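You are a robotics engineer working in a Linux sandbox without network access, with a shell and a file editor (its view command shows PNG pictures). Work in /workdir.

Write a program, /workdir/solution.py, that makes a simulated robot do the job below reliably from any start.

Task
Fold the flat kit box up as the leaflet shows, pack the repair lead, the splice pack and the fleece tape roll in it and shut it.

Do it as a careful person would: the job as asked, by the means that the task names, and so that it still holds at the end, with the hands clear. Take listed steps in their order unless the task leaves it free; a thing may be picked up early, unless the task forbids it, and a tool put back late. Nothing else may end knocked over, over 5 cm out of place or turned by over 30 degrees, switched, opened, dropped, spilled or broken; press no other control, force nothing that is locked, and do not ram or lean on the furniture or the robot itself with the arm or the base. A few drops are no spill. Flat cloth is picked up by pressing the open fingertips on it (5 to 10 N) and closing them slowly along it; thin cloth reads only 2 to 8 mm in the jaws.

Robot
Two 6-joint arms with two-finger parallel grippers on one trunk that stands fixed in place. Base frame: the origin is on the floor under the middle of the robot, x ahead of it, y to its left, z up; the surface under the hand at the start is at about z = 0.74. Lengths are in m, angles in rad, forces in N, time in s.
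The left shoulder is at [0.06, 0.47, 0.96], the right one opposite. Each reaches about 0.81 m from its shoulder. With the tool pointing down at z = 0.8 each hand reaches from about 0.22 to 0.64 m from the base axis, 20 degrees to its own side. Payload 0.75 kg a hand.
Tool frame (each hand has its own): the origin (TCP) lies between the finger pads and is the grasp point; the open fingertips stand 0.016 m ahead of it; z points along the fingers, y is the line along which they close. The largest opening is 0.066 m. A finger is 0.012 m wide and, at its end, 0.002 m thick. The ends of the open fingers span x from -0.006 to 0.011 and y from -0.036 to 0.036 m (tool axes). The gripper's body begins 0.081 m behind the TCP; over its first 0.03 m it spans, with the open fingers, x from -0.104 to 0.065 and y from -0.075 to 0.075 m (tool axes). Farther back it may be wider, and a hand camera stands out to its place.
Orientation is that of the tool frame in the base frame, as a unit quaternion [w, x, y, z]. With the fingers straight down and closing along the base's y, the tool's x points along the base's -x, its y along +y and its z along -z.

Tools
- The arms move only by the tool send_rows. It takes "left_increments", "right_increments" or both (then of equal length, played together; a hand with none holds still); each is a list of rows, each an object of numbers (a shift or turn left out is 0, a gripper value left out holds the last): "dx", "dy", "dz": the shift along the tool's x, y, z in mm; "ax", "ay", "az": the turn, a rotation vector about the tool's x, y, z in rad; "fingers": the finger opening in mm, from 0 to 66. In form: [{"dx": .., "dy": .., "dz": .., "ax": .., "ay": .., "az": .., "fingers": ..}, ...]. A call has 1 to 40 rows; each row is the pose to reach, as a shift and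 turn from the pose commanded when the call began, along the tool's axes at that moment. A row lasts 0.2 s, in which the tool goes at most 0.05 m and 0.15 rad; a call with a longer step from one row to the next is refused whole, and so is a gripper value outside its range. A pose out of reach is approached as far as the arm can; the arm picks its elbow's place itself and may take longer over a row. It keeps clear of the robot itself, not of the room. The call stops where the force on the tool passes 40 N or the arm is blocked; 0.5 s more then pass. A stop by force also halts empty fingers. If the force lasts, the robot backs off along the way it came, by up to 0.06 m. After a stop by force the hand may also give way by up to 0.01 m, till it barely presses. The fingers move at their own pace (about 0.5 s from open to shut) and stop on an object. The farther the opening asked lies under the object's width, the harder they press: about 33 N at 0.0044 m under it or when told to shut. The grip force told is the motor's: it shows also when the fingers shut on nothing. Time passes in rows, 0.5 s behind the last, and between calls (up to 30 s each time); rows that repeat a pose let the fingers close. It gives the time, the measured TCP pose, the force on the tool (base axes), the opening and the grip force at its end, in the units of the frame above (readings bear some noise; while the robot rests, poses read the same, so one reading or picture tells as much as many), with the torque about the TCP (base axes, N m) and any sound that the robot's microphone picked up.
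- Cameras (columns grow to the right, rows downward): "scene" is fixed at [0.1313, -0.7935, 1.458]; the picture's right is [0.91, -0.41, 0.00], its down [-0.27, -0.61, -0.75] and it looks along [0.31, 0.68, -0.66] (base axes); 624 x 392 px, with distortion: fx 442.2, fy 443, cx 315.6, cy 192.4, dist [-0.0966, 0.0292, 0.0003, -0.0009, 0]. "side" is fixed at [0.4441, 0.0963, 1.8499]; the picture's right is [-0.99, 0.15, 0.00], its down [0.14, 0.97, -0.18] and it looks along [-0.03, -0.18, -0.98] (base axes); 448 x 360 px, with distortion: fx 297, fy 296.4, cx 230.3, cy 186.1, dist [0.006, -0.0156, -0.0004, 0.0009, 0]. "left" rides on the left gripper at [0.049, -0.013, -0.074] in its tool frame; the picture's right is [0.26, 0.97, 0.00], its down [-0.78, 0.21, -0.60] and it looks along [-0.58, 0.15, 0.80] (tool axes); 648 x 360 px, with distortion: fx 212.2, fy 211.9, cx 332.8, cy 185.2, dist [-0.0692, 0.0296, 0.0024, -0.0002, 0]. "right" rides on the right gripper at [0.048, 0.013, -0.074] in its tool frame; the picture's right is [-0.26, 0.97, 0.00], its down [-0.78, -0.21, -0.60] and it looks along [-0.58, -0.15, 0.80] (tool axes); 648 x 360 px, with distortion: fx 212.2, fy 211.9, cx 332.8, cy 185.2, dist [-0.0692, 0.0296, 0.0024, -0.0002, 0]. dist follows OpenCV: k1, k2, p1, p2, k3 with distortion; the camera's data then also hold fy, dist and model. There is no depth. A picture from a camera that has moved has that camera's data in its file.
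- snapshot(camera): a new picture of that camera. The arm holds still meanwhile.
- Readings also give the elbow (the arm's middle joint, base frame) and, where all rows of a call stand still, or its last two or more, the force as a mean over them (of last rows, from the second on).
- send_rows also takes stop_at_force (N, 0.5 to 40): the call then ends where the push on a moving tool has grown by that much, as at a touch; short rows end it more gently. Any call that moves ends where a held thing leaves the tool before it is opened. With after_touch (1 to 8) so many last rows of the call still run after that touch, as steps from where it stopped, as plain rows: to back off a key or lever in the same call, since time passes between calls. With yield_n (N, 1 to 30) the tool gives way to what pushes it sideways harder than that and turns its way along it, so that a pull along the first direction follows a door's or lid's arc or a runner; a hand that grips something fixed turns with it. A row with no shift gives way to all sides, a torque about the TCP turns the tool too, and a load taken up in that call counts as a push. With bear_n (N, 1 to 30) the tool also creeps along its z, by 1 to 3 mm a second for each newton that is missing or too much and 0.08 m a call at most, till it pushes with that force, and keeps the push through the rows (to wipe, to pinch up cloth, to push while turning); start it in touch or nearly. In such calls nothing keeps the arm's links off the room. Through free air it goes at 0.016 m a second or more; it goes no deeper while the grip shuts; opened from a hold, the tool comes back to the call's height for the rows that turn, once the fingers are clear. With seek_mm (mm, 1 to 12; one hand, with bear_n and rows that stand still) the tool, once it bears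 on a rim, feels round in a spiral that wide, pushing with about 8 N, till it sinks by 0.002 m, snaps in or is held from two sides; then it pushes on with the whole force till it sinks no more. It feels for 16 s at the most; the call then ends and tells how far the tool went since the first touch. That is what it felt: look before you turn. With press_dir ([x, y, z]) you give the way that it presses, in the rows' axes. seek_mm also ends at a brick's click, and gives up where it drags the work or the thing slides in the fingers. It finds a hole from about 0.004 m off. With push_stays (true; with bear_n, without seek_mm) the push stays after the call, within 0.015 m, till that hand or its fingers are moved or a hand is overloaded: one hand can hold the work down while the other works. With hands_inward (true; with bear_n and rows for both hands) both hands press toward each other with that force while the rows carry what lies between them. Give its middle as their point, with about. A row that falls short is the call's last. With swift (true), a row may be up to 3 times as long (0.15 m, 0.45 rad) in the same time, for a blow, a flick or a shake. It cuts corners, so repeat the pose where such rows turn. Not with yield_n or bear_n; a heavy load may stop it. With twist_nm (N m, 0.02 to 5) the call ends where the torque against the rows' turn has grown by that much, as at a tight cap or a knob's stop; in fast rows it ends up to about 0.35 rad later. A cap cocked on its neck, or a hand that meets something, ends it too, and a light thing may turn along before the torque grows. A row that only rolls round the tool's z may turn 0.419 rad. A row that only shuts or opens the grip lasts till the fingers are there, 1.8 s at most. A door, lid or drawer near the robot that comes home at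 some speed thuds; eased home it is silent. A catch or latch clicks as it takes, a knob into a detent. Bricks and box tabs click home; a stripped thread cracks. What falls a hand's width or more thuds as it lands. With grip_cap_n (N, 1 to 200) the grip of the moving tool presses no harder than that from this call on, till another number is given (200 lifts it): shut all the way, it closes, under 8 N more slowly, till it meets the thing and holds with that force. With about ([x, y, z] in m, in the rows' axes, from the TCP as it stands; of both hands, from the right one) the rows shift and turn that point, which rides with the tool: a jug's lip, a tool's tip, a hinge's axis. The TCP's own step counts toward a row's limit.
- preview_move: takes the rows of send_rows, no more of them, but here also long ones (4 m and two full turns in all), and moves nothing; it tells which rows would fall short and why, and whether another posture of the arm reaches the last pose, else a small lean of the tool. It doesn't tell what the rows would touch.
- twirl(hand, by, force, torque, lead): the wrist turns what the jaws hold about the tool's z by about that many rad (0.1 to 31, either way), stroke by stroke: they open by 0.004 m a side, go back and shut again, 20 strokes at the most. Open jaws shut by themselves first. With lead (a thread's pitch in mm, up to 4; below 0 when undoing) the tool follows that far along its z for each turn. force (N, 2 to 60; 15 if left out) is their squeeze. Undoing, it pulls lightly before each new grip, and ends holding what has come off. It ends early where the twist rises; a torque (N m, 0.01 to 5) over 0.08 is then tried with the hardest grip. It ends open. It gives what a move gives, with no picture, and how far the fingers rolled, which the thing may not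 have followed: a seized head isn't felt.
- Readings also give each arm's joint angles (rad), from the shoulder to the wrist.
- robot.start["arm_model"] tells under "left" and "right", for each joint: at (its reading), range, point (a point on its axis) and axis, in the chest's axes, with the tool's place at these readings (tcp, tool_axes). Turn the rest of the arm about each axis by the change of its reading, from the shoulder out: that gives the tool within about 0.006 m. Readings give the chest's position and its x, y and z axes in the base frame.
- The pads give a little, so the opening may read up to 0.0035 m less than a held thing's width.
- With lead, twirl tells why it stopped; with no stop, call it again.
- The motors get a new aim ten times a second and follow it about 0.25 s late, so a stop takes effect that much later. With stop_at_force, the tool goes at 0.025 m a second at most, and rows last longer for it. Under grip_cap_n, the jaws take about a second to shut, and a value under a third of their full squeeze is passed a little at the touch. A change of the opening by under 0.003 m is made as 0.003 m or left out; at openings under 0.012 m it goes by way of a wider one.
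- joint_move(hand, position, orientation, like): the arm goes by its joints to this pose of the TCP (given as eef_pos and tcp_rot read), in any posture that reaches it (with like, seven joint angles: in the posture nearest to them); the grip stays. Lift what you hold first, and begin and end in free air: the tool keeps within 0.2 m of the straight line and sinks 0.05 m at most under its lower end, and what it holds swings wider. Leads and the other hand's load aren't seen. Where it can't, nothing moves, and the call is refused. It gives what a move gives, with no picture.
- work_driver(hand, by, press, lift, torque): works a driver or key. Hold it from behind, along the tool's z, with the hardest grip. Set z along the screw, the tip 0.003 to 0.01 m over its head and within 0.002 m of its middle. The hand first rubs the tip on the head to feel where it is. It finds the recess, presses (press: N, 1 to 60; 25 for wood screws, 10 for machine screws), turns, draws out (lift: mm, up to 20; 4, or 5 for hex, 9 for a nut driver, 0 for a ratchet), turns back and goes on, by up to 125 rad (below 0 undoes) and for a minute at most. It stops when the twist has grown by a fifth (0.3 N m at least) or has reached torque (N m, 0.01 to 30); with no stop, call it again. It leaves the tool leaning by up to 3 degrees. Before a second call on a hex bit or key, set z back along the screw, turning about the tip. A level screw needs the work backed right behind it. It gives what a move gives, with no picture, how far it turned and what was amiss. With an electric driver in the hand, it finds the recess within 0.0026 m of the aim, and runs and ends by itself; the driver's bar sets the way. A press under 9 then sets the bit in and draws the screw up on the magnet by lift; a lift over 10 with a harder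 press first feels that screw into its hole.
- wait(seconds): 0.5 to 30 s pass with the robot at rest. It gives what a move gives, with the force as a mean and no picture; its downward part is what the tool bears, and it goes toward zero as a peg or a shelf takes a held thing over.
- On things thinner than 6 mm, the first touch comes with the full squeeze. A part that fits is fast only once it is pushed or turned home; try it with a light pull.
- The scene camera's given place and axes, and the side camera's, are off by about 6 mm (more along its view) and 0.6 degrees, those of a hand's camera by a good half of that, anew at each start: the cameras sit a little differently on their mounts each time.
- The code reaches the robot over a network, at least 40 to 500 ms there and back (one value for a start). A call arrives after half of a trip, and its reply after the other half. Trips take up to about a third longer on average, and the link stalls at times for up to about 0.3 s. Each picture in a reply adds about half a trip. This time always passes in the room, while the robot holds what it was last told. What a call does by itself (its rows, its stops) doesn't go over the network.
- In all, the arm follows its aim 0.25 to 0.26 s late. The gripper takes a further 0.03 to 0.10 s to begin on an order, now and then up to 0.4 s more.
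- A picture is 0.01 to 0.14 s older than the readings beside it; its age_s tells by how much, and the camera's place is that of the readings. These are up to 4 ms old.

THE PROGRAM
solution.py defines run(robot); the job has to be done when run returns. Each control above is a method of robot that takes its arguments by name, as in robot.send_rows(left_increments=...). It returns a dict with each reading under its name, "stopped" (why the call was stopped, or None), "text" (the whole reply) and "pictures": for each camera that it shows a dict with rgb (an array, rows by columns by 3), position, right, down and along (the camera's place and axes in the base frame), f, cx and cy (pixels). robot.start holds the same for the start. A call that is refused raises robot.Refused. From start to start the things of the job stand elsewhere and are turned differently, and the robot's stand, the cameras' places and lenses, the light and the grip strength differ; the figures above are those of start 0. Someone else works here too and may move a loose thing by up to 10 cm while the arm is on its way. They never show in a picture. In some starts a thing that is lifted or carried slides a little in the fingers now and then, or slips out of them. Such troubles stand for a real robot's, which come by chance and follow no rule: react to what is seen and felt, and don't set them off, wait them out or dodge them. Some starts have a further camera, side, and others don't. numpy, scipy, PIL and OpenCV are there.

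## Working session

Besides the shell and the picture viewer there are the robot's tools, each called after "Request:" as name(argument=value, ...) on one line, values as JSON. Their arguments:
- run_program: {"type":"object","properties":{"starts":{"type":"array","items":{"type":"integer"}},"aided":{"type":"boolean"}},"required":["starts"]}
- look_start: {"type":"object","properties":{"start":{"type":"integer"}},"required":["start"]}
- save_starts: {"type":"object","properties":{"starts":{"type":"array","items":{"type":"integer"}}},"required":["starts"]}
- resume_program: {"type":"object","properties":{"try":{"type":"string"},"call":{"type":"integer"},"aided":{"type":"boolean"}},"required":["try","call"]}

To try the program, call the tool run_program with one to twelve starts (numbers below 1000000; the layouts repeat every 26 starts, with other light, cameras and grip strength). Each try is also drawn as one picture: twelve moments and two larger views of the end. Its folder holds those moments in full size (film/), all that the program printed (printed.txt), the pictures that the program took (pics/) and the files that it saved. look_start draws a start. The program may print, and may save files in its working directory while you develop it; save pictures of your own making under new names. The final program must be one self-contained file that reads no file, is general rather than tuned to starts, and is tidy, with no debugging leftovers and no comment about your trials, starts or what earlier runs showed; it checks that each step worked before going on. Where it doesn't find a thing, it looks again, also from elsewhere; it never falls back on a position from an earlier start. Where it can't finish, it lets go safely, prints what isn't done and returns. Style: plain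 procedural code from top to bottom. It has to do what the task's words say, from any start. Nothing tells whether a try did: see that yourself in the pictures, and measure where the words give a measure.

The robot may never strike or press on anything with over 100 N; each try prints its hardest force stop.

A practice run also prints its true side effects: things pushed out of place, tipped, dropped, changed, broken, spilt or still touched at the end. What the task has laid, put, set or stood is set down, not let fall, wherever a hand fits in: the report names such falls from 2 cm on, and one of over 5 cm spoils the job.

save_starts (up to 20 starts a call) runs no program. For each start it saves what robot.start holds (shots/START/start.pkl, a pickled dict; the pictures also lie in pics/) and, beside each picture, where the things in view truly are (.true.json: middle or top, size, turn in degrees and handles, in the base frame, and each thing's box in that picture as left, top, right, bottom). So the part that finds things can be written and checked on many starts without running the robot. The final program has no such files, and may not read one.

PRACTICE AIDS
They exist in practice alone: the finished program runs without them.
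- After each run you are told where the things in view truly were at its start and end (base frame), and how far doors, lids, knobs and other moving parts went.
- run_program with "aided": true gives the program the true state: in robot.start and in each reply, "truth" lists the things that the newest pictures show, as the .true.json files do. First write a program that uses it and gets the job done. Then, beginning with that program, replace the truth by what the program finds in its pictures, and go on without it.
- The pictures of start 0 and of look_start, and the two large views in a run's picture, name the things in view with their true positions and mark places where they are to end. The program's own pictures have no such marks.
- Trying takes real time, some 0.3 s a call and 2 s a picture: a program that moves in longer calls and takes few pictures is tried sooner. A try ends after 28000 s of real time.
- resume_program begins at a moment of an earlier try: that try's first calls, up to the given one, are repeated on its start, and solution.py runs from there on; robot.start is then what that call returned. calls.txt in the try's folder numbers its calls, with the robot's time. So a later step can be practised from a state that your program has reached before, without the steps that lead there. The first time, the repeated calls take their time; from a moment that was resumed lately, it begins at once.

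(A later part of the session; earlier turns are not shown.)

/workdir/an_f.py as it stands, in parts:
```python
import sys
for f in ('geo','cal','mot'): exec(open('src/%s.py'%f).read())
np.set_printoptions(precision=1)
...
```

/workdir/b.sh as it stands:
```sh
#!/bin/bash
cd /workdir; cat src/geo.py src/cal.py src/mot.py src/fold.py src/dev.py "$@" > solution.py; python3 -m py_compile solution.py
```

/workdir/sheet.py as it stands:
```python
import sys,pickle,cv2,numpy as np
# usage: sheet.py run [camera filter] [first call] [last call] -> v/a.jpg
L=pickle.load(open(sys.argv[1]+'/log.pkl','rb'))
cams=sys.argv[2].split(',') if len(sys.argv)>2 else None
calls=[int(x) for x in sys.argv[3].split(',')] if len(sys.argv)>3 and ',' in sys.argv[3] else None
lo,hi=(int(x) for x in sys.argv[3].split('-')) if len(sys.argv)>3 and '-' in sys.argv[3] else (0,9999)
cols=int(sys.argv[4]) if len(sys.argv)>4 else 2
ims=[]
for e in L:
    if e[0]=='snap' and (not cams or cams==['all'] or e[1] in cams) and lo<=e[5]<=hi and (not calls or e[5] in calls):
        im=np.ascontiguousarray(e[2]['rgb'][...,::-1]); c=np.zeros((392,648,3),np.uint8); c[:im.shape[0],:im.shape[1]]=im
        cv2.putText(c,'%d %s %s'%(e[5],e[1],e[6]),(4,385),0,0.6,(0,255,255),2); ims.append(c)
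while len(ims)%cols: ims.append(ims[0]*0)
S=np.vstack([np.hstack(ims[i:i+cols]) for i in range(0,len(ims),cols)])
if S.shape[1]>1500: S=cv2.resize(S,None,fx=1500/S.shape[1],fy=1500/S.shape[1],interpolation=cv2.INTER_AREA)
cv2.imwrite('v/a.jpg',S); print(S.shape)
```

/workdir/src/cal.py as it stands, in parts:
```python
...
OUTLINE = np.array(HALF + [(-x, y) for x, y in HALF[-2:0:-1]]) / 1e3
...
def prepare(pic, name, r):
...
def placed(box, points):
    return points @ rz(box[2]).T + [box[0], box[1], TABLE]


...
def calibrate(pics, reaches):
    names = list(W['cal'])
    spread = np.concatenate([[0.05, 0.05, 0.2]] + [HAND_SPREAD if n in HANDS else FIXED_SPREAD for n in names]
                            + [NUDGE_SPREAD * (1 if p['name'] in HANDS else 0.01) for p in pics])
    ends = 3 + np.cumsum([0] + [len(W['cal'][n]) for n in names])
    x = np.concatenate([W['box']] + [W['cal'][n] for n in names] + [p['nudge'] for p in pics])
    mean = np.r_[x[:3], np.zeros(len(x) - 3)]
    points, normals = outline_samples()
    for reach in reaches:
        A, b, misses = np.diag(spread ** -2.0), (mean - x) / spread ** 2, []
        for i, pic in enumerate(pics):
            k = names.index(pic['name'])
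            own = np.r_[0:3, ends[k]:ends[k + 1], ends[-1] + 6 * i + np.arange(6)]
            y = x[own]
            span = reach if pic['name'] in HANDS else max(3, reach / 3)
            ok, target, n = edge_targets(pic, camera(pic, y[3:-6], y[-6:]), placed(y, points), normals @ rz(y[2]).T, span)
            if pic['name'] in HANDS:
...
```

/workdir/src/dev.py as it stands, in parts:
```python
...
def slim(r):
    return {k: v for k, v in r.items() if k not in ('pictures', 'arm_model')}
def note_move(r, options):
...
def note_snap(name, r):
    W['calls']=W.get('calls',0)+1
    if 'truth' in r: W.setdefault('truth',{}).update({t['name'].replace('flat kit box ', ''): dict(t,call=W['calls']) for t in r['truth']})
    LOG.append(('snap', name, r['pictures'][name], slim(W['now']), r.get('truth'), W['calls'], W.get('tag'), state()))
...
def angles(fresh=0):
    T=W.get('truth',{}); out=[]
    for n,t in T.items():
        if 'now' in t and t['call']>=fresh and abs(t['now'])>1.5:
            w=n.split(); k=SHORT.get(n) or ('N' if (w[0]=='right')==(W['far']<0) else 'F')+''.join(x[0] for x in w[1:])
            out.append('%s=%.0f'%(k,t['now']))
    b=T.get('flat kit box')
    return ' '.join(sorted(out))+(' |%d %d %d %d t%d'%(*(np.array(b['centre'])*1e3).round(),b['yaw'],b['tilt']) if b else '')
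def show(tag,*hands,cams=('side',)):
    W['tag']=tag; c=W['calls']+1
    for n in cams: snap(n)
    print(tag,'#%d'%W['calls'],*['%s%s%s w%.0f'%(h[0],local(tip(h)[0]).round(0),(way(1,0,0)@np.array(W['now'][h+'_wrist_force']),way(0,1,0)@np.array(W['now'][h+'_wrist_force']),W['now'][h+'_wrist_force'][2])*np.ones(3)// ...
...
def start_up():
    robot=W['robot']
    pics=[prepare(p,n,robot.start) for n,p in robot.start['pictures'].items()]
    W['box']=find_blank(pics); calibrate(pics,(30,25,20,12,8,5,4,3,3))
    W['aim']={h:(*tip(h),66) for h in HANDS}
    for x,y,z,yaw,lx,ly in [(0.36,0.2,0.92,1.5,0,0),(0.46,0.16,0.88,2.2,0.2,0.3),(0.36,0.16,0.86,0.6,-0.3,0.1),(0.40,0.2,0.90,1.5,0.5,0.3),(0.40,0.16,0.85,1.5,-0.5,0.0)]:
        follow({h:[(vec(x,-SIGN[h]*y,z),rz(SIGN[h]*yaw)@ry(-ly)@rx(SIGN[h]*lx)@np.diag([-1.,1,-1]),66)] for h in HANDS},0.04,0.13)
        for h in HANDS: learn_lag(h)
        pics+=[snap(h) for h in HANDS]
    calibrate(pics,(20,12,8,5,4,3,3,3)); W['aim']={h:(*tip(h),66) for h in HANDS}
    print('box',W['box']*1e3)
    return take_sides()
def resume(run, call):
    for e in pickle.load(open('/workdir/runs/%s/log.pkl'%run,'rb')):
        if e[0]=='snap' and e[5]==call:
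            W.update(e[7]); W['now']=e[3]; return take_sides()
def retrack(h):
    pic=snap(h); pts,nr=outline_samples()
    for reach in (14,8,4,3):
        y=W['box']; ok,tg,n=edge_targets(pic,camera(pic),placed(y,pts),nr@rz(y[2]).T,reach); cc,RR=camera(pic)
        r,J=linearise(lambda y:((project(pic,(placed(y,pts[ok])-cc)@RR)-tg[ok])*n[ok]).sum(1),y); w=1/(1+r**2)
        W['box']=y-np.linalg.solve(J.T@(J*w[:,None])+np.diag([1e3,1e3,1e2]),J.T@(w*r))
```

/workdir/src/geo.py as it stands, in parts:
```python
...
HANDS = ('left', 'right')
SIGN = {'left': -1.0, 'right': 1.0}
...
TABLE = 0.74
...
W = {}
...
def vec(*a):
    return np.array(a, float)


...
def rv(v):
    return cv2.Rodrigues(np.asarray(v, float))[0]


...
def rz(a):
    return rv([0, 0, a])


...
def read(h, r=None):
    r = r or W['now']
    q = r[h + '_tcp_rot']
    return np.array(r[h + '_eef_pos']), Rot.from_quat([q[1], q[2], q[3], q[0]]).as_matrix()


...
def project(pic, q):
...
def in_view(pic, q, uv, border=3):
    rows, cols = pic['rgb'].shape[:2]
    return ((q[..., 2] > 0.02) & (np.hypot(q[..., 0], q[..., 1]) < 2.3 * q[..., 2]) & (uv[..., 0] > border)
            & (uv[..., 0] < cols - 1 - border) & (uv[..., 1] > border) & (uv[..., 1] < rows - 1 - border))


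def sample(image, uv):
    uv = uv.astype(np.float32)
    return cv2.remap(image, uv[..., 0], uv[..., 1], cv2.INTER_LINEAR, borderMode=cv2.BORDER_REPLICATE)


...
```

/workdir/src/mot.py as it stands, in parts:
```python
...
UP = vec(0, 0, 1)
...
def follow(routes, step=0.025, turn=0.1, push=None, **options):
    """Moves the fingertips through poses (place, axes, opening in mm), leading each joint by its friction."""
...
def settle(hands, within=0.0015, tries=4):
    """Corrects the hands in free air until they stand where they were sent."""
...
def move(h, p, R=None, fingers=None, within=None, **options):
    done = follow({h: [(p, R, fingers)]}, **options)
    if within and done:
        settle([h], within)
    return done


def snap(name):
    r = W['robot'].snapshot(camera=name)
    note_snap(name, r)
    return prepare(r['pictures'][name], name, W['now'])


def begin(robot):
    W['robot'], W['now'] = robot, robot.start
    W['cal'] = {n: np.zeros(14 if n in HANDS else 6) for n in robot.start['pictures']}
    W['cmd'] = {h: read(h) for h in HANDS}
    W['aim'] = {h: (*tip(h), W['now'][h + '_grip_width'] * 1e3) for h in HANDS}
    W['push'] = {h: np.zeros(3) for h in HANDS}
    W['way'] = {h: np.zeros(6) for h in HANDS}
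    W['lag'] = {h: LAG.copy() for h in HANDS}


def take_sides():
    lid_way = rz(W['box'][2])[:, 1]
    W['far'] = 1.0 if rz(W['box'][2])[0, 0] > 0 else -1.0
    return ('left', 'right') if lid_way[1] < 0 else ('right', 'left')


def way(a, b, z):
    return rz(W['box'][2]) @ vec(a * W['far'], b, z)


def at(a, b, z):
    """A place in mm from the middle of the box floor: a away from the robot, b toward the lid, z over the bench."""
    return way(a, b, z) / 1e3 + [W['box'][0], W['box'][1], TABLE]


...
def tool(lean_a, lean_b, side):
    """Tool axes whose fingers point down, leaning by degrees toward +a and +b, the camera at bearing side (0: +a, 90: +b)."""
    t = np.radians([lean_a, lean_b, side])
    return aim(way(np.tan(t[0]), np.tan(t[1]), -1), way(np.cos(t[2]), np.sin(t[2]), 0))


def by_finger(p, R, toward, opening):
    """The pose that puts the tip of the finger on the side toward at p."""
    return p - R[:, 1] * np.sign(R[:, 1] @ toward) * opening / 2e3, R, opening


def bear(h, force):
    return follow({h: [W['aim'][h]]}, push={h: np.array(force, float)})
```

```bash
cd /workdir; cat > an_lay.py <<'E'
import json,glob,pickle,cv2,numpy as np
for f in ('geo','cal'): exec(open('src/%s.py'%f).read())
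ims=[]
for s in range(26):
    S=pickle.load(open('shots/%d/start.pkl'%s,'rb'))
    T={}
    for f in glob.glob('shots/%d/pics/*.true.json'%s):
        t=json.load(open(f)); t=t if isinstance(t,list) else t['things']
        T.update({x['name']:x for x in t})
    X,Y=np.meshgrid(np.arange(0.85,0.15,-0.004),np.arange(0.7,-0.7,-0.004),indexing='ij')
    G=np.stack([X,Y,0*X+TABLE],-1)
    n='side' if 'side' in S['pictures'] else 'scene'
    pic=prepare(S['pictures'][n],n,S); c,R=pic['told']; q=(G-c)@R; uv=project(pic,q)
    im=np.ascontiguousarray(sample(pic['rgb'],uv)[...,::-1]*in_view(pic,q,uv)[...,None]).astype(np.uint8)
    px=lambda p:np.round(np.c_[(0.7-p[:,1])/0.004,(0.85-p[:,0])/0.004]).astype(np.int32)
    b=T['flat kit box']; yaw=np.pi if abs(b['yaw'])>90 else 0
    cv2.polylines(im,[px(OUTLINE@rz(yaw)[:2,:2].T+[0.41,0])],True,(0,0,255),1)
    for k,t in T.items():
        if 'flat kit' not in k:
            a,bb=t['size'][:2]; P=np.array([[a,bb],[a,-bb],[-a,-bb],[-a,bb]])/2@rz(np.radians(t['yaw']))[:2,:2].T+t['centre'][:2]
            cv2.polylines(im,[px(P)],True,(0,255,255),1)
    cv2.putText(im,str(s),(4,16),0,0.6,(0,255,0),2); ims.append(im)
while len(ims)%4: ims.append(ims[0]*0)
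cv2.imwrite('v/a.jpg',np.vstack([np.hstack(ims[i:i+4]) for i in range(0,len(ims),4)]))
E
python3 an_lay.py
```

```text
(no output)
```

View /workdir/v/a.jpg

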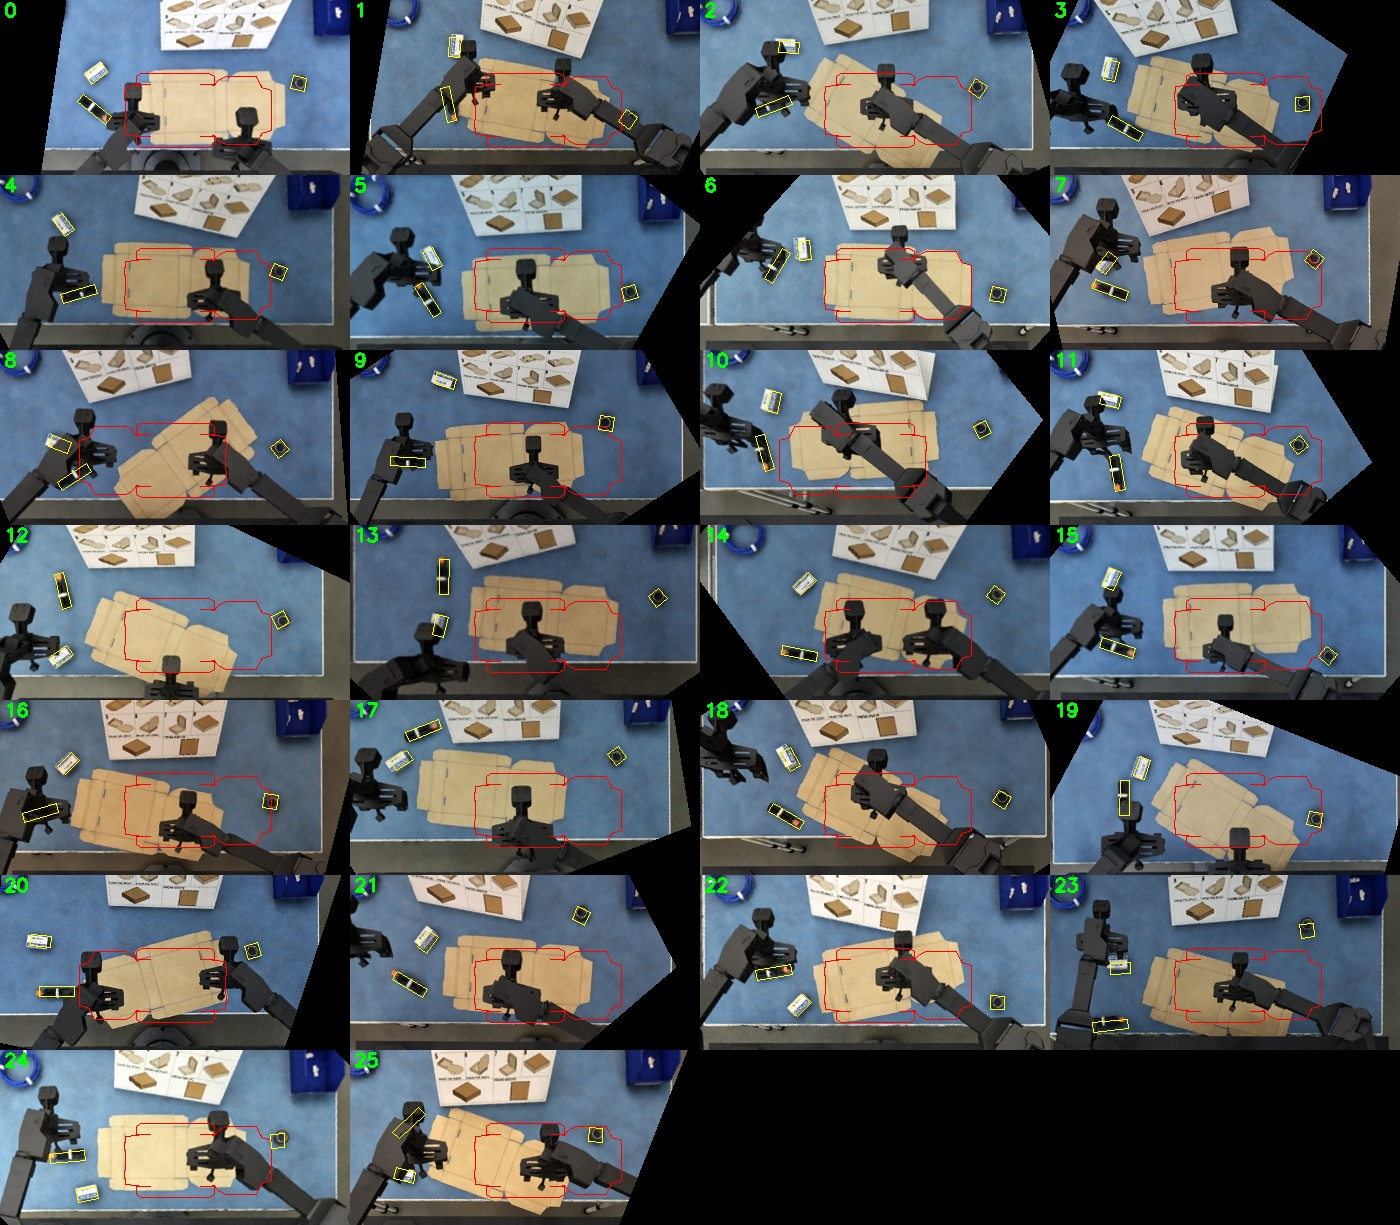

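```bash
cd /workdir
cat > src/fold.py <<'E'


STATION = vec(0.41, 0)
SPRING = 16


def felt(h):
    return np.array(W['now'][h + '_wrist_force']), np.array(W['now'][h + '_moment']), W['now'][h + '_grasp_force']


def opening(h):
    return W['now'][h + '_grip_width'] * 1e3


def bearing(h):
    return -90 if h == W['front'] else 90


def rise(hands, by=0.07):
    return follow({h: [(W['aim'][h][0] + UP * by, None, None)] for h in hands}, push={h: np.zeros(3) for h in hands})


def slide_blank():
    start = W['box'].copy()
    goal = vec(*STATION, np.round(start[2] / np.pi) * np.pi)
    spots = {}
    for h in HANDS:
        rows = np.arange(-170, -19, 25) if h == W['front'] else np.arange(190, 331, 20)
        grid = np.array([(x, y, 3) for x in np.arange(-70, 71, 20) for y in rows]) / 1e3
        off = [np.linalg.norm((placed(box, grid)[:, :2] - [0.38, -0.2 * SIGN[h]]) * [2, 1], axis=1) for box in (start, goal)]
        spots[h] = grid[np.max(off, 0).argmin()]
    poses = {h: [(placed(box, spots[h]), rz(box[2] - start[2]) @ tool(0, 0, bearing(h)), 20)
                 for box in np.linspace(start, goal, 8)] for h in HANDS}
    follow({h: [(poses[h][0][0] + UP * z, *poses[h][0][1:]) for z in (0.06, 0.006)] for h in HANDS})
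    settle(HANDS, 0.003)
    follow({h: poses[h][:1] for h in HANDS}, push={h: -UP * 9 for h in HANDS})
    follow({h: poses[h][1:] for h in HANDS}, step=0.015)
    rise(HANDS)
    W['box'] = goal


def jaws(crease, tilt, width):
    """The pose with one fingertip on the card behind a crease, and the other toward the flap, raised by tilt degrees."""
    R = rv(np.cross(crease['out'], UP) * np.radians(tilt)) @ crease['upright']
    return by_finger(crease['foot'] + UP * 0.005 * abs(crease['upright'][2, 0]), R, -crease['out'], width)


def crease_at(a, b, out, length, inset, upright):
    out = way(*out, 0)
    return dict(foot=at(a, b, 3) - out * inset / 1e3, out=out, length=length, inset=inset, upright=upright)


def span(crease, angle, tilt):
    """The opening at which the outer finger meets the flap's edge."""
    t, f = np.radians([angle, tilt])
    edge = vec(crease['inset'] + crease['length'] * np.cos(t) + 1.5 * np.sin(t), crease['length'] * np.sin(t) - 1.5 * np.cos(t) - 1.5)
    return edge @ [np.cos(f), np.sin(f)] - 0.07 * max(0, edge @ [-np.sin(f), np.cos(f)])


def edge_bearing(crease, angle):
    t = np.radians(angle)
    return np.degrees(np.arctan2(crease['length'] * np.sin(t), crease['inset'] + crease['length'] * np.cos(t)))


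def seat(h, crease, press):
    p, R, _ = jaws(crease, -3, 66)
    follow({h: [(p + UP * 0.008, R, 66)]})
    settle([h], 0.002)
    move(h, p + UP * 0.001, within=0.0015, step=0.005)
    for tilt in np.arange(-3.4, 0, 0.45):
        follow({h: [jaws(crease, tilt, 66)]}, push={h: -UP * press})
        if felt(h)[1] @ np.cross(UP, crease['out']) > 0.02 * press:
            break
    return tilt


def stroke(h, crease, first, last, level, caps):
    angles = np.linspace(first, last, 9)
    tilts = edge_bearing(crease, angles) - edge_bearing(crease, first) + level
    if first > 50:
        tilts = np.linspace(level, max(10, last - 82), 9)
    spans = [span(crease, *pair) for pair in zip(angles, tilts)]
    route = [(*jaws(crease, tilt, w - (first < 50) * 1.5)[:2], max(0, w - (first < 50) * 10)) for tilt, w in zip(tilts, spans)]
    follow({h: route[:1] * 5}, grip_cap_n=caps[0])
    out = 'sq %.0f %.1f/%.1f' % (felt(h)[2], opening(h), spans[0])
    if caps[1] != caps[0]:
        follow({h: route[1:2]})
        follow({h: route[1:2] + route[2:]}, grip_cap_n=caps[1])
    else:
        follow({h: route[1:]})
    held = felt(h)[2] > 3
    print('   %s >%.0f tilt %.0f g%.0f %.1f/%.1f F%.0f' % (out, last, tilts[-1], felt(h)[2], opening(h), spans[-1], np.linalg.norm(felt(h)[0])), peek(h), end=' ')
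    wide = min(66, span(crease, last - 28, 0) + 5)
    follow({h: [jaws(crease, tilts[-1] * 0.8, wide), jaws(crease, -1.2, wide)]})
    print('set', peek(h))
    return held
E
cat >> src/dev.py <<'E'
def peek(h, only=None):
    c=W['calls']+1; W['tag']=''; snap(h)
    s=angles(c).split(' |')[0].split()
    return ' '.join(x for x in s if x.split('=')[0] in W.get('watch',[x.split('=')[0]]))
E
python3 - <<'E'
s=open('/workdir/src/dev.py').read()
s=s.replace("    return take_sides()\ndef resume","    W['front'],W['back']=take_sides()\n    return take_sides()\ndef resume")
s=s.replace("for reach in (14,8,4,3):","for reach in reaches:").replace("def retrack(h):","def retrack(h,reaches=(14,8,4,3)):")
s=s.replace("abs(t['now'])>1.5","abs(t['now'])>0.9")
open('/workdir/src/dev.py','w').write(s)
E
cat > src/e5.py <<'E'
def bend(h, spec, watch, target, press, caps):
    W['watch']=watch; print(watch, press, caps)
    c=crease_at(*spec); p,R,_=jaws(c,-3,66)
    follow({h:[(W['aim'][h][0]*[1,1,0]+UP*0.84,None,None),(p+UP*0.09,R,66),(p+UP*0.04,R,66)]},0.04,0.13)
    for attempt in range(3):
        retrack(h); c=crease_at(*spec)
        level=seat(h,c,press); print('   level %.1f'%level,end='')
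        if stroke(h,c,0,38,level,caps): break
        rise([h],0.04)
    else: return
    bear(h,-UP*15)
    for first,last in ((22,55),(39,75),(59,target+SPRING)):
        if first<target: stroke(h,c,first,last,-1.2,(14,14) if first<50 else (30,30))
    rise([h],0.07); show('done',cams=(h,'side'))
def main():
    F,L=start_up()
    slide_blank()
    for h in HANDS: retrack(h,(30,20,14,8,4,3))
    show('slid',cams=('side',)); print(W['box']*1e3)
    follow({F:[(at(0,-260,150),None,66)]})
    bend(L,(0,342.7,(0,1),42,16,tool(0,0,180)),['flap'],100,20,(18,18))
    bend(L,(-97,260,(-1,0),40.3,18,tool(0,0,90)),['Nlw'],100,15,(12,20))
    bend(L,(97,260,(1,0),40.3,18,tool(0,0,90)),['Flw'],100,18,(14,22))
    follow({L:[(at(0,300,150),None,66)]})
    bend(F,(0,-149.5,(0,-1),52.2,8,tool(0,0,180)),['in','top'],50,20,(18,18))
    bend(F,(-101.5,-50,(-1,0),48.4,11.5,tool(0,0,-90)),['Ns'],90,15,(12,20))
    bend(F,(101.5,-70,(1,0),48.4,11.5,tool(0,12,-90)),['Fs'],90,18,(14,22))
    rise([F],0.05); W['watch']=None; show('end',cams=('side','scene'))
E
./b.sh src/e5.py
```

```text
(no output)
```

Request:
run_program(starts=[0], aided=true)

```text
start 0: the program ran to its end; ended at 419 s after 317 calls; force stops 4, the hardest at 40 N; side effects: none; picture: runs/021_start0/film.png
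truly, at the start (base frame, m): flat kit box middle [0.423, -0.054, 0.741], turned -179.0 degrees; repair lead middle [0.415, 0.324, 0.75], turned -129.0 degrees; flat kit box inside top [0.423, -0.056, 0.743], turned -179.0 degrees; splice pack middle [0.558, 0.316, 0.751], turned 127.0 degrees; fleece tape roll middle [0.518, -0.493, 0.749], turned 78.0 degrees; flat kit box inner wall middle [0.42, 0.126, 0.741], turned to 0.0 degrees (shut 90.0, open 0.0); flat kit box wall top middle [0.42, 0.099, 0.741], turned to -0.0 degrees (shut 90.0, open 0.0); flat kit box front wall middle [0.421, 0.072, 0.741], turned to -0.0 degrees (shut 90.0, open 0.0); flat kit box right front ear middle [0.295, 0.071, 0.741], turned to -0.0 degrees (shut 90.0, open 0.0); flat kit box left front ear middle [0.546, 0.076, 0.741], turned to -0.0 degrees (shut 90.0, open 0.0); flat kit box right back ear middle [0.3, -0.182, 0.741], turned to 0.0 degrees (shut 90.0, open 0.0); flat kit box right side middle [0.297, -0.057, 0.741], turned to 0.0 degrees (shut 90.0, open 0.0); flat kit box back wall middle [0.426, -0.18, 0.741], turned to -0.0 degrees (shut 90.0, open 0.0); flat kit box right lid wing middle [0.312, -0.306, 0.741], turned to 0.0 degrees (shut 90.0, open 0.0); flat kit box left side middle [0.549, -0.052, 0.741], turned to 0.0 degrees (shut 90.0, open 0.0); flat kit box lid middle [0.428, -0.3, 0.741], turned to 0.0 degrees (shut 90.0, open 0.0)
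truly, at the end (base frame, m): flat kit box middle [0.515, -0.054, 0.741], turned 173.0 degrees; repair lead middle [0.415, 0.324, 0.75], turned -129.0 degrees; flat kit box inside top [0.515, -0.056, 0.743], turned 173.0 degrees; splice pack middle [0.558, 0.316, 0.751], turned 127.0 degrees; fleece tape roll middle [0.518, -0.493, 0.749], turned 78.0 degrees; flat kit box front wall middle [0.531, 0.07, 0.742], turned to 0.0 degrees (shut 90.0, open 0.0); flat kit box wall top middle [0.534, 0.098, 0.742], turned to 0.9 degrees (shut 90.0, open 0.0); flat kit box inner wall middle [0.537, 0.124, 0.746], turned to 10.6 degrees (shut 90.0, open 0.0); flat kit box left front ear middle [0.655, 0.056, 0.742], turned to 0.5 degrees (shut 90.0, open 0.0); flat kit box left side middle [0.64, -0.07, 0.742], turned to 0.2 degrees (shut 90.0, open 0.0); flat kit box right lid wing middle [0.37, -0.288, 0.748], turned to 20.1 degrees (shut 90.0, open 0.0); flat kit box lid middle [0.484, -0.299, 0.741], turned to -0.0 degrees (shut 90.0, open 0.0); flat kit box right front ear middle [0.408, 0.088, 0.75], turned to 0.3 degrees (shut 90.0, open 0.0); flat kit box right back ear middle [0.376, -0.163, 0.749], turned to 0.3 degrees (shut 90.0, open 0.0); flat kit box lid flap middle [0.47, -0.412, 0.75], turned to 26.8 degrees (shut 90.0, open 0.0); flat kit box right side middle [0.392, -0.039, 0.749], turned to 19.1 degrees (shut 90.0, open 0.0)
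truly, parts that move: flat kit box inner wall turns from 90 (shut) to 0 (open) degrees: 0 at the start, 0 to 34.1 on the way, 10.6 at the end; flat kit box wall top turns from 90 (shut) to 0 (open) degrees: -0 at the start, -1.7 to 15.2 on the way, 0.9 at the end; flat kit box front wall turns from 90 (shut) to 0 (open) degrees: -0 at the start, -1.7 to 0.7 on the way, 0 at the end; flat kit box right front ear turns from 90 (shut) to 0 (open) degrees: -0 at the start, -0 to 0.5 on the way, 0.3 at the end; flat kit box left front ear turns from 90 (shut) to 0 (open) degrees: -0 at the start, -0 to 0.5 on the way, 0.5 at the end; flat kit box right back ear turns from 90 (shut) to 0 (open) degrees: 0 at the start, 0 to 0.5 on the way, 0.3 at the end; flat kit box right side turns from 90 (shut) to 0 (open) degrees: 0 at the start, 0 to 47.7 on the way, 19.1 at the end; flat kit box back wall turns from 90 (shut) to 0 (open) degrees: -0 at the start, -0.3 to 0.2 on the way, -0.1 at the end
ached as far as the arm can: row 1 (row 1: joint 2 at its end (1 is at the shoulder); short by 0.004 m and 0.052 rad)
  call 294 left hand out of reach, approached as far as the arm can: row 1 (row 1: joint 2 at its end (1 is at the shoulder); short by 0.008 m and 0.017 rad)
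  call 295 left hand out of reach, approached as far as the arm can: row 1 (row 1: joint 2 at its end (1 is at the shoulder); short by 0.01 m and 0.017 rad)
   sq 0 57.7/60.0 >38 tilt 29 g0 50.2/57.4 F16    call 297 left hand out of reach, approached as far as the arm can: row 7 (row 7: joint 2 at its end (1 is at the shoulder); short by 0.006 m and 0.105 rad)
set 
  call 301 left hand out of reach, approached as far as the arm can: row 1 (row 1: joint 2 at its end (1 is at the shoulder); short by 0.01 m and 0.035 rad)
  call 302 left hand out of reach, approached as far as the arm can: row 1 (row 1: joint 2 at its end (1 is at the shoulder); short by 0.004 m and 0.0 rad)
  call 303 left hand out of reach, approached as far as the arm can: row 1 (row 1: joint 2 at its end (1 is at the shoulder); short by 0.01 m and 0.035 rad)
  call 304 left hand out of reach, approached as far as the arm can: row 1 (row 1: joint 2 at its end (1 is at the shoulder); short by 0.031 m and 0.105 rad)
  call 305 left hand out of reach, approached as far as the arm can: row 1 (row 1: joint 2 at its end (1 is at the shoulder); short by 0.032 m and 0.105 rad)
  call 306 left hand out of reach, approached as far as the arm can: row 1 (row 1: joint 2 at its end (1 is at the shoulder); short by 0.028 m and 0.105 rad)
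  call 307 left hand out of reach, approached as far as the arm can: row 1 (row 1: joint 2 at its end (1 is at the shoulder); short by 0.031 m and 0.105 rad)
   level -1.6  call 308 left hand out of reach, approached as far as the arm can: row 1 (row 1: joint 2 at its end (1 is at the shoulder); short by 0.002 m and 0.052 rad)
  call 309 left hand out of reach, approached as far as the arm can: row 1 (row 1: joint 2 at its end (1 is at the shoulder); short by 0.008 m and 0.017 rad)
  call 310 left hand out of reach, approached as far as the arm can: row 1 (row 1: joint 2 at its end (1 is at the shoulder); short by 0.008 m and 0.017 rad)
   sq 0 57.7/60.0 >38 tilt 29 g0 50.2/57.4 F27    call 312 left hand out of reach, approached as far as the arm can: row 5 (row 5: joint 2 at its end (1 is at the shoulder); short by 0.008 m and 0.035 rad)
set 
end #317 Nlw=20 Ns=19 flap=27 in=11 |515 -54 741 173 t0
```

```bash
cd /workdir; grep -v 'out of reach' runs/021_start0/printed.txt | cut -c1-220 | head -70; ls runs/021_start0; grep -c . runs/021_start0/calls.txt
```

```text
box [ 432.44  -50.99 3162.87]
slid #23  |405 -6 742 -179 t0
[ 411.54   -5.7  3159.29]
['flap'] 20 (18, 18)
   level -2.0   sq 15 54.9/58.1 >38 tilt 26 g0 42.8/55.1 F27 flap=9   call 42 stopped in row 2 (right hand): force at 40 N 
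set flap=9
   level -2.5   sq 16 54.2/58.1 >38 tilt 25 g2 46.8/55.1 F28 flap=44 set flap=19
   level -2.0   sq 16 52.7/58.1 >38 tilt 26 g2 45.9/55.1 F27 flap=59 set flap=27
['Nlw'] 15 (12, 20)
   level -2.5   sq 10 57.0/58.4 >38 tilt 24 g0 44.0/55.3 F23 Nlw=6 set Nlw=6
   level -2.5   sq 10 55.5/58.4 >38 tilt 24 g7 48.0/55.3 F24 Nlw=42 set Nlw=17
   sq 10 48.0/54.7 >55 tilt 22 g7 43.1/49.9 F26 Nlw=48 set Nlw=21
   sq 12 45.0/48.1 >75 tilt 25 g9 38.7/41.5 F30 Nlw=52   call 110 stopped in row 2 (right hand): force at 40 N 
set Nlw=23
   sq 0 36.6/37.0 >116 tilt 34 g27 26.7/19.2 F27 Nlw=50 set Nlw=17
done #119 Nlw=20 flap=27 |442 8 741 -178 t0
['Flw'] 18 (14, 22)
   level -0.2   sq 6 50.5/58.3 >38 tilt 26 g0 43.1/55.2 F19    call 141 stopped in row 5 (right hand): force at 40 N 
set 
   level -2.0   sq 11 57.7/58.4 >38 tilt 24 g0 43.4/55.3 F17  set 
   level -2.0   sq 1 48.7/58.4 >38 tilt 24 g0 43.7/55.3 F15 Flw=1 set Flw=1
['in', 'top'] 20 (18, 18)
   level -2.0   sq 17 60.1/60.3 >38 tilt 31 g10 52.4/58.1 F40 in=25 top=15 set in=7 top=2
   sq 12 53.0/55.3 >55 tilt 28 g9 49.3/52.4 F35 in=27 top=13 set in=8 top=1
   sq 13 49.6/46.7 >75 tilt 32 g13 47.4/42.9 F35 in=34 top=10 set in=3 top=-2
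done #214 Flw=1 Nlw=20 flap=27 in=10 |429 0 742 177 t0
['Ns'] 15 (12, 20)
   level -2.5   sq 10 56.7/60.0 >38 tilt 28 g0 47.1/57.4 F23  set 
   level -2.5   sq 10 56.7/60.0 >38 tilt 28 g8 51.2/57.4 F32 Ns=35 set Ns=13
   sq 12 52.1/55.5 >55 tilt 26 g4 45.0/51.7 F32 Ns=40 set Ns=16
   sq 13 44.3/47.4 >75 tilt 30 g12 43.1/42.6 F24 Ns=48 set Ns=21
  call 259 stopped in row 8 (left hand): force at 40 N 
   sq 13 38.4/34.1 >106 tilt 24 g0 39.7/15.2 F13 Ns=25 set Ns=13
done #265 Flw=1 Nlw=20 Ns=18 flap=27 in=11 |459 -4 742 177 t0
['Fs'] 18 (14, 22)
set 
set 
set 
end #317 Nlw=20 Ns=19 flap=27 in=11 |515 -54 741 173 t0
calls.txt
film
film.png
log.pkl
pics
printed.txt
solution.py
317
```

```bash
cd /workdir
cat > src/e6.py <<'E'
def squeeze(h, crease, tilt, cap):
    while opening(h) > 5:
        w = max(opening(h) - 6, 0)
        follow({h: [(*jaws(crease, tilt, w + 1)[:2], w)] * 2}, grip_cap_n=cap)
        if opening(h) > w + 2: break
    w = opening(h)
    follow({h: [(*jaws(crease, tilt, w)[:2], max(0, w - 7))] * 3})
    return opening(h)
def rock(h, c, level, to, cap, hold=0):
    w=squeeze(h,c,level,cap); print('  sq g%.0f w%.1f'%(felt(h)[2],w),peek(h),end=' | ')
    follow({h:[(*jaws(c,t,w)[:2],max(0,w-7)) for t in np.linspace(level,to,8)]})
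    print('tilt',to,'g%.0f w%.1f'%(felt(h)[2],opening(h)),'F',felt(h)[0].round(0),'M%.2f'%(felt(h)[1]@np.cross(UP,c['out'])),peek(h),end=' | ')
    held=felt(h)[2]>3
    if hold: W['now']=W['robot'].wait(seconds=hold); W['calls']+=1; print('held',peek(h),end=' | ')
    follow({h:[jaws(c,t,x) for t,x in ((to*0.7,w),(to*0.4,w+6),(-1,min(66,max(w+14,50))))]})
    print('set',peek(h),'M%.2f'%(felt(h)[1]@np.cross(UP,c['out'])))
    return held
def main():
    F,L=resume('021_start0',23); h=F; W['watch']=['Ns']
    follow({L:[(at(0,300,150),None,66)]})
    spec=(-101.5,-50,(-1,0),48.4,5,tool(0,0,-90))
    c=crease_at(*spec); p,R,_=jaws(c,-3,66)
    follow({h:[(p+UP*0.09,R,66),(p+UP*0.04,R,66)]},0.04,0.13)
    for attempt in range(4):
        retrack(h); c=crease_at(*spec)
        level=seat(h,c,20); print('level %.1f'%level,end='')
        if rock(h,c,level,35,18): break
        rise([h],0.04)
    c=crease_at(-101.5,-50,(-1,0),48.4,1.5,tool(0,0,-90))
    bear(h,-UP*15)
    rock(h,c,-2,35,20,hold=25)
    rock(h,c,-2,45,30)
    rock(h,c,-2,45,30)
    rock(h,c,-2,45,30)
    rise([h],0.08); show('end',cams=(h,'side'))
E
./b.sh src/e6.py
```

```text
(no output)
```

Request:
resume_program(try="021_start0", call=23, aided=true)

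```text
start 0: the program crashed; ended at 33 s after 0 calls; force stops 0; side effects: none; picture: runs/022_start0/film.png
truly, at the start (base frame, m): flat kit box middle [0.423, -0.054, 0.741], turned -179.0 degrees; repair lead middle [0.415, 0.324, 0.75], turned -129.0 degrees; flat kit box inside top [0.423, -0.056, 0.743], turned -179.0 degrees; splice pack middle [0.558, 0.316, 0.751], turned 127.0 degrees; fleece tape roll middle [0.518, -0.493, 0.749], turned 78.0 degrees; flat kit box inner wall middle [0.42, 0.126, 0.741], turned to 0.0 degrees (shut 90.0, open 0.0); flat kit box wall top middle [0.42, 0.099, 0.741], turned to -0.0 degrees (shut 90.0, open 0.0); flat kit box front wall middle [0.421, 0.072, 0.741], turned to -0.0 degrees (shut 90.0, open 0.0); flat kit box right front ear middle [0.295, 0.071, 0.741], turned to -0.0 degrees (shut 90.0, open 0.0); flat kit box left front ear middle [0.546, 0.076, 0.741], turned to -0.0 degrees (shut 90.0, open 0.0); flat kit box right back ear middle [0.3, -0.182, 0.741], turned to 0.0 degrees (shut 90.0, open 0.0); flat kit box right side middle [0.297, -0.057, 0.741], turned to 0.0 degrees (shut 90.0, open 0.0); flat kit box back wall middle [0.426, -0.18, 0.741], turned to -0.0 degrees (shut 90.0, open 0.0); flat kit box right lid wing middle [0.312, -0.306, 0.741], turned to 0.0 degrees (shut 90.0, open 0.0); flat kit box left side middle [0.549, -0.052, 0.741], turned to 0.0 degrees (shut 90.0, open 0.0); flat kit box lid middle [0.428, -0.3, 0.741], turned to 0.0 degrees (shut 90.0, open 0.0)
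truly, at the end (base frame, m): flat kit box middle [0.405, -0.006, 0.742], turned -179.0 degrees; repair lead middle [0.415, 0.324, 0.75], turned -129.0 degrees; flat kit box inside top [0.405, -0.008, 0.743], turned -179.0 degrees; splice pack middle [0.558, 0.316, 0.751], turned 127.0 degrees; fleece tape roll middle [0.518, -0.493, 0.749], turned 78.0 degrees; flat kit box inner wall middle [0.402, 0.174, 0.742], turned to 0.1 degrees (shut 90.0, open 0.0); flat kit box wall top middle [0.403, 0.147, 0.742], turned to -0.1 degrees (shut 90.0, open 0.0); flat kit box front wall middle [0.403, 0.12, 0.742], turned to 0.0 degrees (shut 90.0, open 0.0); flat kit box back wall middle [0.406, -0.132, 0.742], turned to -0.0 degrees (shut 90.0, open 0.0); flat kit box right front ear middle [0.277, 0.12, 0.742], turned to 0.0 degrees (shut 90.0, open 0.0); flat kit box lid middle [0.408, -0.252, 0.741], turned to 0.0 degrees (shut 90.0, open 0.0); flat kit box right back ear middle [0.281, -0.133, 0.742], turned to 0.0 degrees (shut 90.0, open 0.0); flat kit box right lid wing middle [0.292, -0.257, 0.742], turned to 0.2 degrees (shut 90.0, open 0.0); flat kit box left front ear middle [0.528, 0.123, 0.742], turned to 0.0 degrees (shut 90.0, open 0.0); flat kit box right side middle [0.279, -0.008, 0.742], turned to 0.0 degrees (shut 90.0, open 0.0); flat kit box left lid wing middle [0.524, -0.254, 0.742], turned to 0.2 degrees (shut 90.0, open 0.0)
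truly, parts that move: flat kit box inner wall turns from 90 (shut) to 0 (open) degrees: 0 at the start, 0 to 0.3 on the way, 0.1 at the end; flat kit box wall top turns from 90 (shut) to 0 (open) degrees: -0 at the start, -0.1 to -0 on the way, -0.1 at the end; flat kit box front wall turns from 90 (shut) to 0 (open) degrees: -0 at the start, -0.2 to -0 on the way, 0 at the end; flat kit box right front ear turns from 90 (shut) to 0 (open) degrees: -0 at the start, -0 to -0 on the way, 0 at the end; flat kit box left front ear turns from 90 (shut) to 0 (open) degrees: -0 at the start, -0 to -0 on the way, 0 at the end; flat kit box right back ear turns from 90 (shut) to 0 (open) degrees: 0 at the start, 0 to 0 on the way, 0 at the end; flat kit box right side turns from 90 (shut) to 0 (open) degrees: 0 at the start, 0 to 0 on the way, 0 at the end; flat kit box back wall turns from 90 (shut) to 0 (open) degrees: -0 at the start, -0 to -0 on the way, -0 at the end
Traceback (most recent call last):
  File "solution.py", line 583, in run
    begin(robot); W['calls']=0; LOG.append(('start',robot.start)); main()
    ~~~~~^^^^^^^
  File "solution.py", line 419, in begin
    W['aim'] = {h: (*tip(h), W['now'][h + '_grip_width'] * 1e3) for h in HANDS}
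                     ~~~^^^
  File "solution.py", line 329, in tip
    p, R = fk(h, bent(h, read_joints(h), W['cal'][h]))
                                         ~~~~~~~~^^^
KeyError: 'left'
```

```bash
cd /workdir; sed -i "s/for n in robot.start\['pictures'\]}/for n in dict.fromkeys((*HANDS, *robot.start.get('pictures', ())))}/" src/mot.py; ./b.sh src/e6.py
```

```text
(no output)
```

Request:
resume_program(try="021_start0", call=23, aided=true)

```text
start 0: the program ran to its end; ended at 189 s after 95 calls; force stops 0; side effects: none; picture: runs/023_start0/film.png
truly, at the start (base frame, m): flat kit box middle [0.423, -0.054, 0.741], turned -179.0 degrees; repair lead middle [0.415, 0.324, 0.75], turned -129.0 degrees; flat kit box inside top [0.423, -0.056, 0.743], turned -179.0 degrees; splice pack middle [0.558, 0.316, 0.751], turned 127.0 degrees; fleece tape roll middle [0.518, -0.493, 0.749], turned 78.0 degrees; flat kit box inner wall middle [0.42, 0.126, 0.741], turned to 0.0 degrees (shut 90.0, open 0.0); flat kit box wall top middle [0.42, 0.099, 0.741], turned to -0.0 degrees (shut 90.0, open 0.0); flat kit box front wall middle [0.421, 0.072, 0.741], turned to -0.0 degrees (shut 90.0, open 0.0); flat kit box right front ear middle [0.295, 0.071, 0.741], turned to -0.0 degrees (shut 90.0, open 0.0); flat kit box left front ear middle [0.546, 0.076, 0.741], turned to -0.0 degrees (shut 90.0, open 0.0); flat kit box right back ear middle [0.3, -0.182, 0.741], turned to 0.0 degrees (shut 90.0, open 0.0); flat kit box right side middle [0.297, -0.057, 0.741], turned to 0.0 degrees (shut 90.0, open 0.0); flat kit box back wall middle [0.426, -0.18, 0.741], turned to -0.0 degrees (shut 90.0, open 0.0); flat kit box right lid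 wing middle [0.312, -0.306, 0.741], turned to 0.0 degrees (shut 90.0, open 0.0); flat kit box left side middle [0.549, -0.052, 0.741], turned to 0.0 degrees (shut 90.0, open 0.0); flat kit box lid middle [0.428, -0.3, 0.741], turned to 0.0 degrees (shut 90.0, open 0.0)
truly, at the end (base frame, m): flat kit box middle [0.4, -0.014, 0.742], turned -179.0 degrees; repair lead middle [0.415, 0.324, 0.75], turned -129.0 degrees; flat kit box inside top [0.4, -0.016, 0.743], turned -179.0 degrees; splice pack middle [0.558, 0.316, 0.751], turned 127.0 degrees; fleece tape roll middle [0.518, -0.493, 0.749], turned 78.0 degrees; flat kit box right side middle [0.291, -0.017, 0.765], turned to 72.5 degrees (shut 90.0, open 0.0); flat kit box right front ear middle [0.288, 0.111, 0.764], turned to -0.4 degrees (shut 90.0, open 0.0); flat kit box front wall middle [0.397, 0.112, 0.742], turned to 0.3 degrees (shut 90.0, open 0.0); flat kit box lid middle [0.406, -0.26, 0.741], turned to 0.0 degrees (shut 90.0, open 0.0); flat kit box wall top middle [0.396, 0.139, 0.742], turned to -0.1 degrees (shut 90.0, open 0.0); flat kit box lid flap middle [0.409, -0.376, 0.742], turned to 0.2 degrees (shut 90.0, open 0.0); flat kit box inner wall middle [0.395, 0.166, 0.742], turned to 0.0 degrees (shut 90.0, open 0.0); flat kit box right back ear middle [0.294, -0.142, 0.764], turned to 0.0 degrees (shut 90.0, open 0.0); flat kit box left lid wing middle [0.522, -0.26, 0.742], turned to 0.3 degrees (shut 90.0, open 0.0); flat kit box right lid wing middle [0.29, -0.266, 0.742], turned to 0.2 degrees (shut 90.0, open 0.0); flat kit box back wall middle [0.403, -0.14, 0.742], turned to -0.0 degrees (shut 90.0, open 0.0)
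truly, parts that move: flat kit box inner wall turns from 90 (shut) to 0 (open) degrees: 0 at the start, 0 to 0.1 on the way, 0 at the end; flat kit box wall top turns from 90 (shut) to 0 (open) degrees: -0 at the start, -0.1 to -0 on the way, -0.1 at the end; flat kit box front wall turns from 90 (shut) to 0 (open) degrees: -0 at the start, -0 to 0.5 on the way, 0.3 at the end; flat kit box right front ear turns from 90 (shut) to 0 (open) degrees: -0 at the start, -0.4 to 0.1 on the way, -0.4 at the end; flat kit box left front ear turns from 90 (shut) to 0 (open) degrees: -0 at the start, -0 to -0 on the way, 0 at the end; flat kit box right back ear turns from 90 (shut) to 0 (open) degrees: 0 at the start, 0 to 0.1 on the way, 0 at the end; flat kit box right side turns from 90 (shut) to 0 (open) degrees: 0 at the start, 0 to 133.5 on the way, 72.5 at the end; flat kit box back wall turns from 90 (shut) to 0 (open) degrees: -0 at the start, -0.6 to 0.1 on the way, -0 at the end
level -3.4  sq g15 w58.6  | tilt 35 g0 w52.1 F [-18.  20.  23.] M0.48 Ns=16 | set Ns=16 M0.21
level -3.4  sq g16 w43.7 Ns=16 | tilt 35 g17 w42.2 F [-18.  20.  26.] M0.79 Ns=55 | set Ns=26 M0.28
  sq g17 w38.7 Ns=27 | tilt 35 g15 w37.2 F [-15.  19.  21.] M0.69 Ns=65 | held Ns=65 | set Ns=37 M0.10
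  call 75 stopped in row 2 (left hand): the held thing left the tool
  call 76 stopped in row 2 (left hand): the held thing left the tool
  call 78 stopped in row 2 (left hand): the held thing left the tool
  call 79 stopped in row 2 (left hand): the held thing left the tool
  call 80 stopped in row 2 (left hand): the held thing left the tool
  sq g33 w1.9 Ns=86 | tilt 45 g33 w1.9 F [-19.  18.   6.] M0.46 Ns=134 | set Ns=72 M-0.14
  sq g20 w1.9 Ns=88 | tilt 45 g22 w2.5 F [-18.  18.   7.] M0.76 Ns=128 | set Ns=72 M-0.16
  sq g22 w1.9 Ns=88 | tilt 45 g24 w2.5 F [-17.  18.   9.] M0.91 Ns=128 | set Ns=72 M-0.20
end #118 Ns=72 |400 -14 742 -179 t0
```

```bash
cd /workdir; python3 - <<'E'
s=open('src/e6.py').read()
s=s[:s.index('def main')]
s=s.replace("if hold: W['now']=W['robot'].wait(seconds=hold); W['calls']+=1; print('held',peek(h),end=' | ')","if hold: pause(hold); print('held',hold,end=' | ')")
s+='''def pause(t):
    while t>0:
        W['now']=W['robot'].wait(seconds=min(t,30)); W['calls']+=1; t-=30
def main():
    F,L=resume('023_start0',114); h=F; W['watch']=['Ns']
    c=crease_at(-101.5,-50,(-1,0),48.4,1.5,tool(0,0,-90))
    for hold in (10,30,60,120):
        rock(h,c,-2,45,30,hold=hold)
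    for t in (30,90):
        pause(t); print('later',peek(h))
    rise([h],0.08); show('end',cams=(h,'side'))
'''
open('src/e7.py','w').write(s)
E
./b.sh src/e7.py; python3 - <<'E'
import pickle
L=pickle.load(open('/workdir/runs/023_start0/log.pkl','rb'))
print([(e[5],e[1]) for e in L if e[0]=='snap'])
E
tail -8 runs/023_start0/calls.txt | cut -c1-100; python3 sheet.py runs/023_start0 left 60-118 3
```

```text
[(26, 'left'), (37, 'left'), (39, 'left'), (41, 'left'), (43, 'left'), (55, 'left'), (57, 'left'), (59, 'left'), (66, 'left'), (68, 'left'), (70, 'left'), (72, 'left'), (83, 'left'), (85, 'left'), (87, 'left'), (97, 'left'), (99, 'left'), (101, 'left'), (111, 'left'), (113, 'left'), (115, 'left'), (117, 'left'), (118, 'side')]
111 178.1 s snapshot
112 182.2 s send_rows
113 182.6 s snapshot
114 185.7 s send_rows
115 186.1 s snapshot
116 187.9 s send_rows
117 188.3 s snapshot
118 188.9 s snapshot
(1512, 1500, 3)
```

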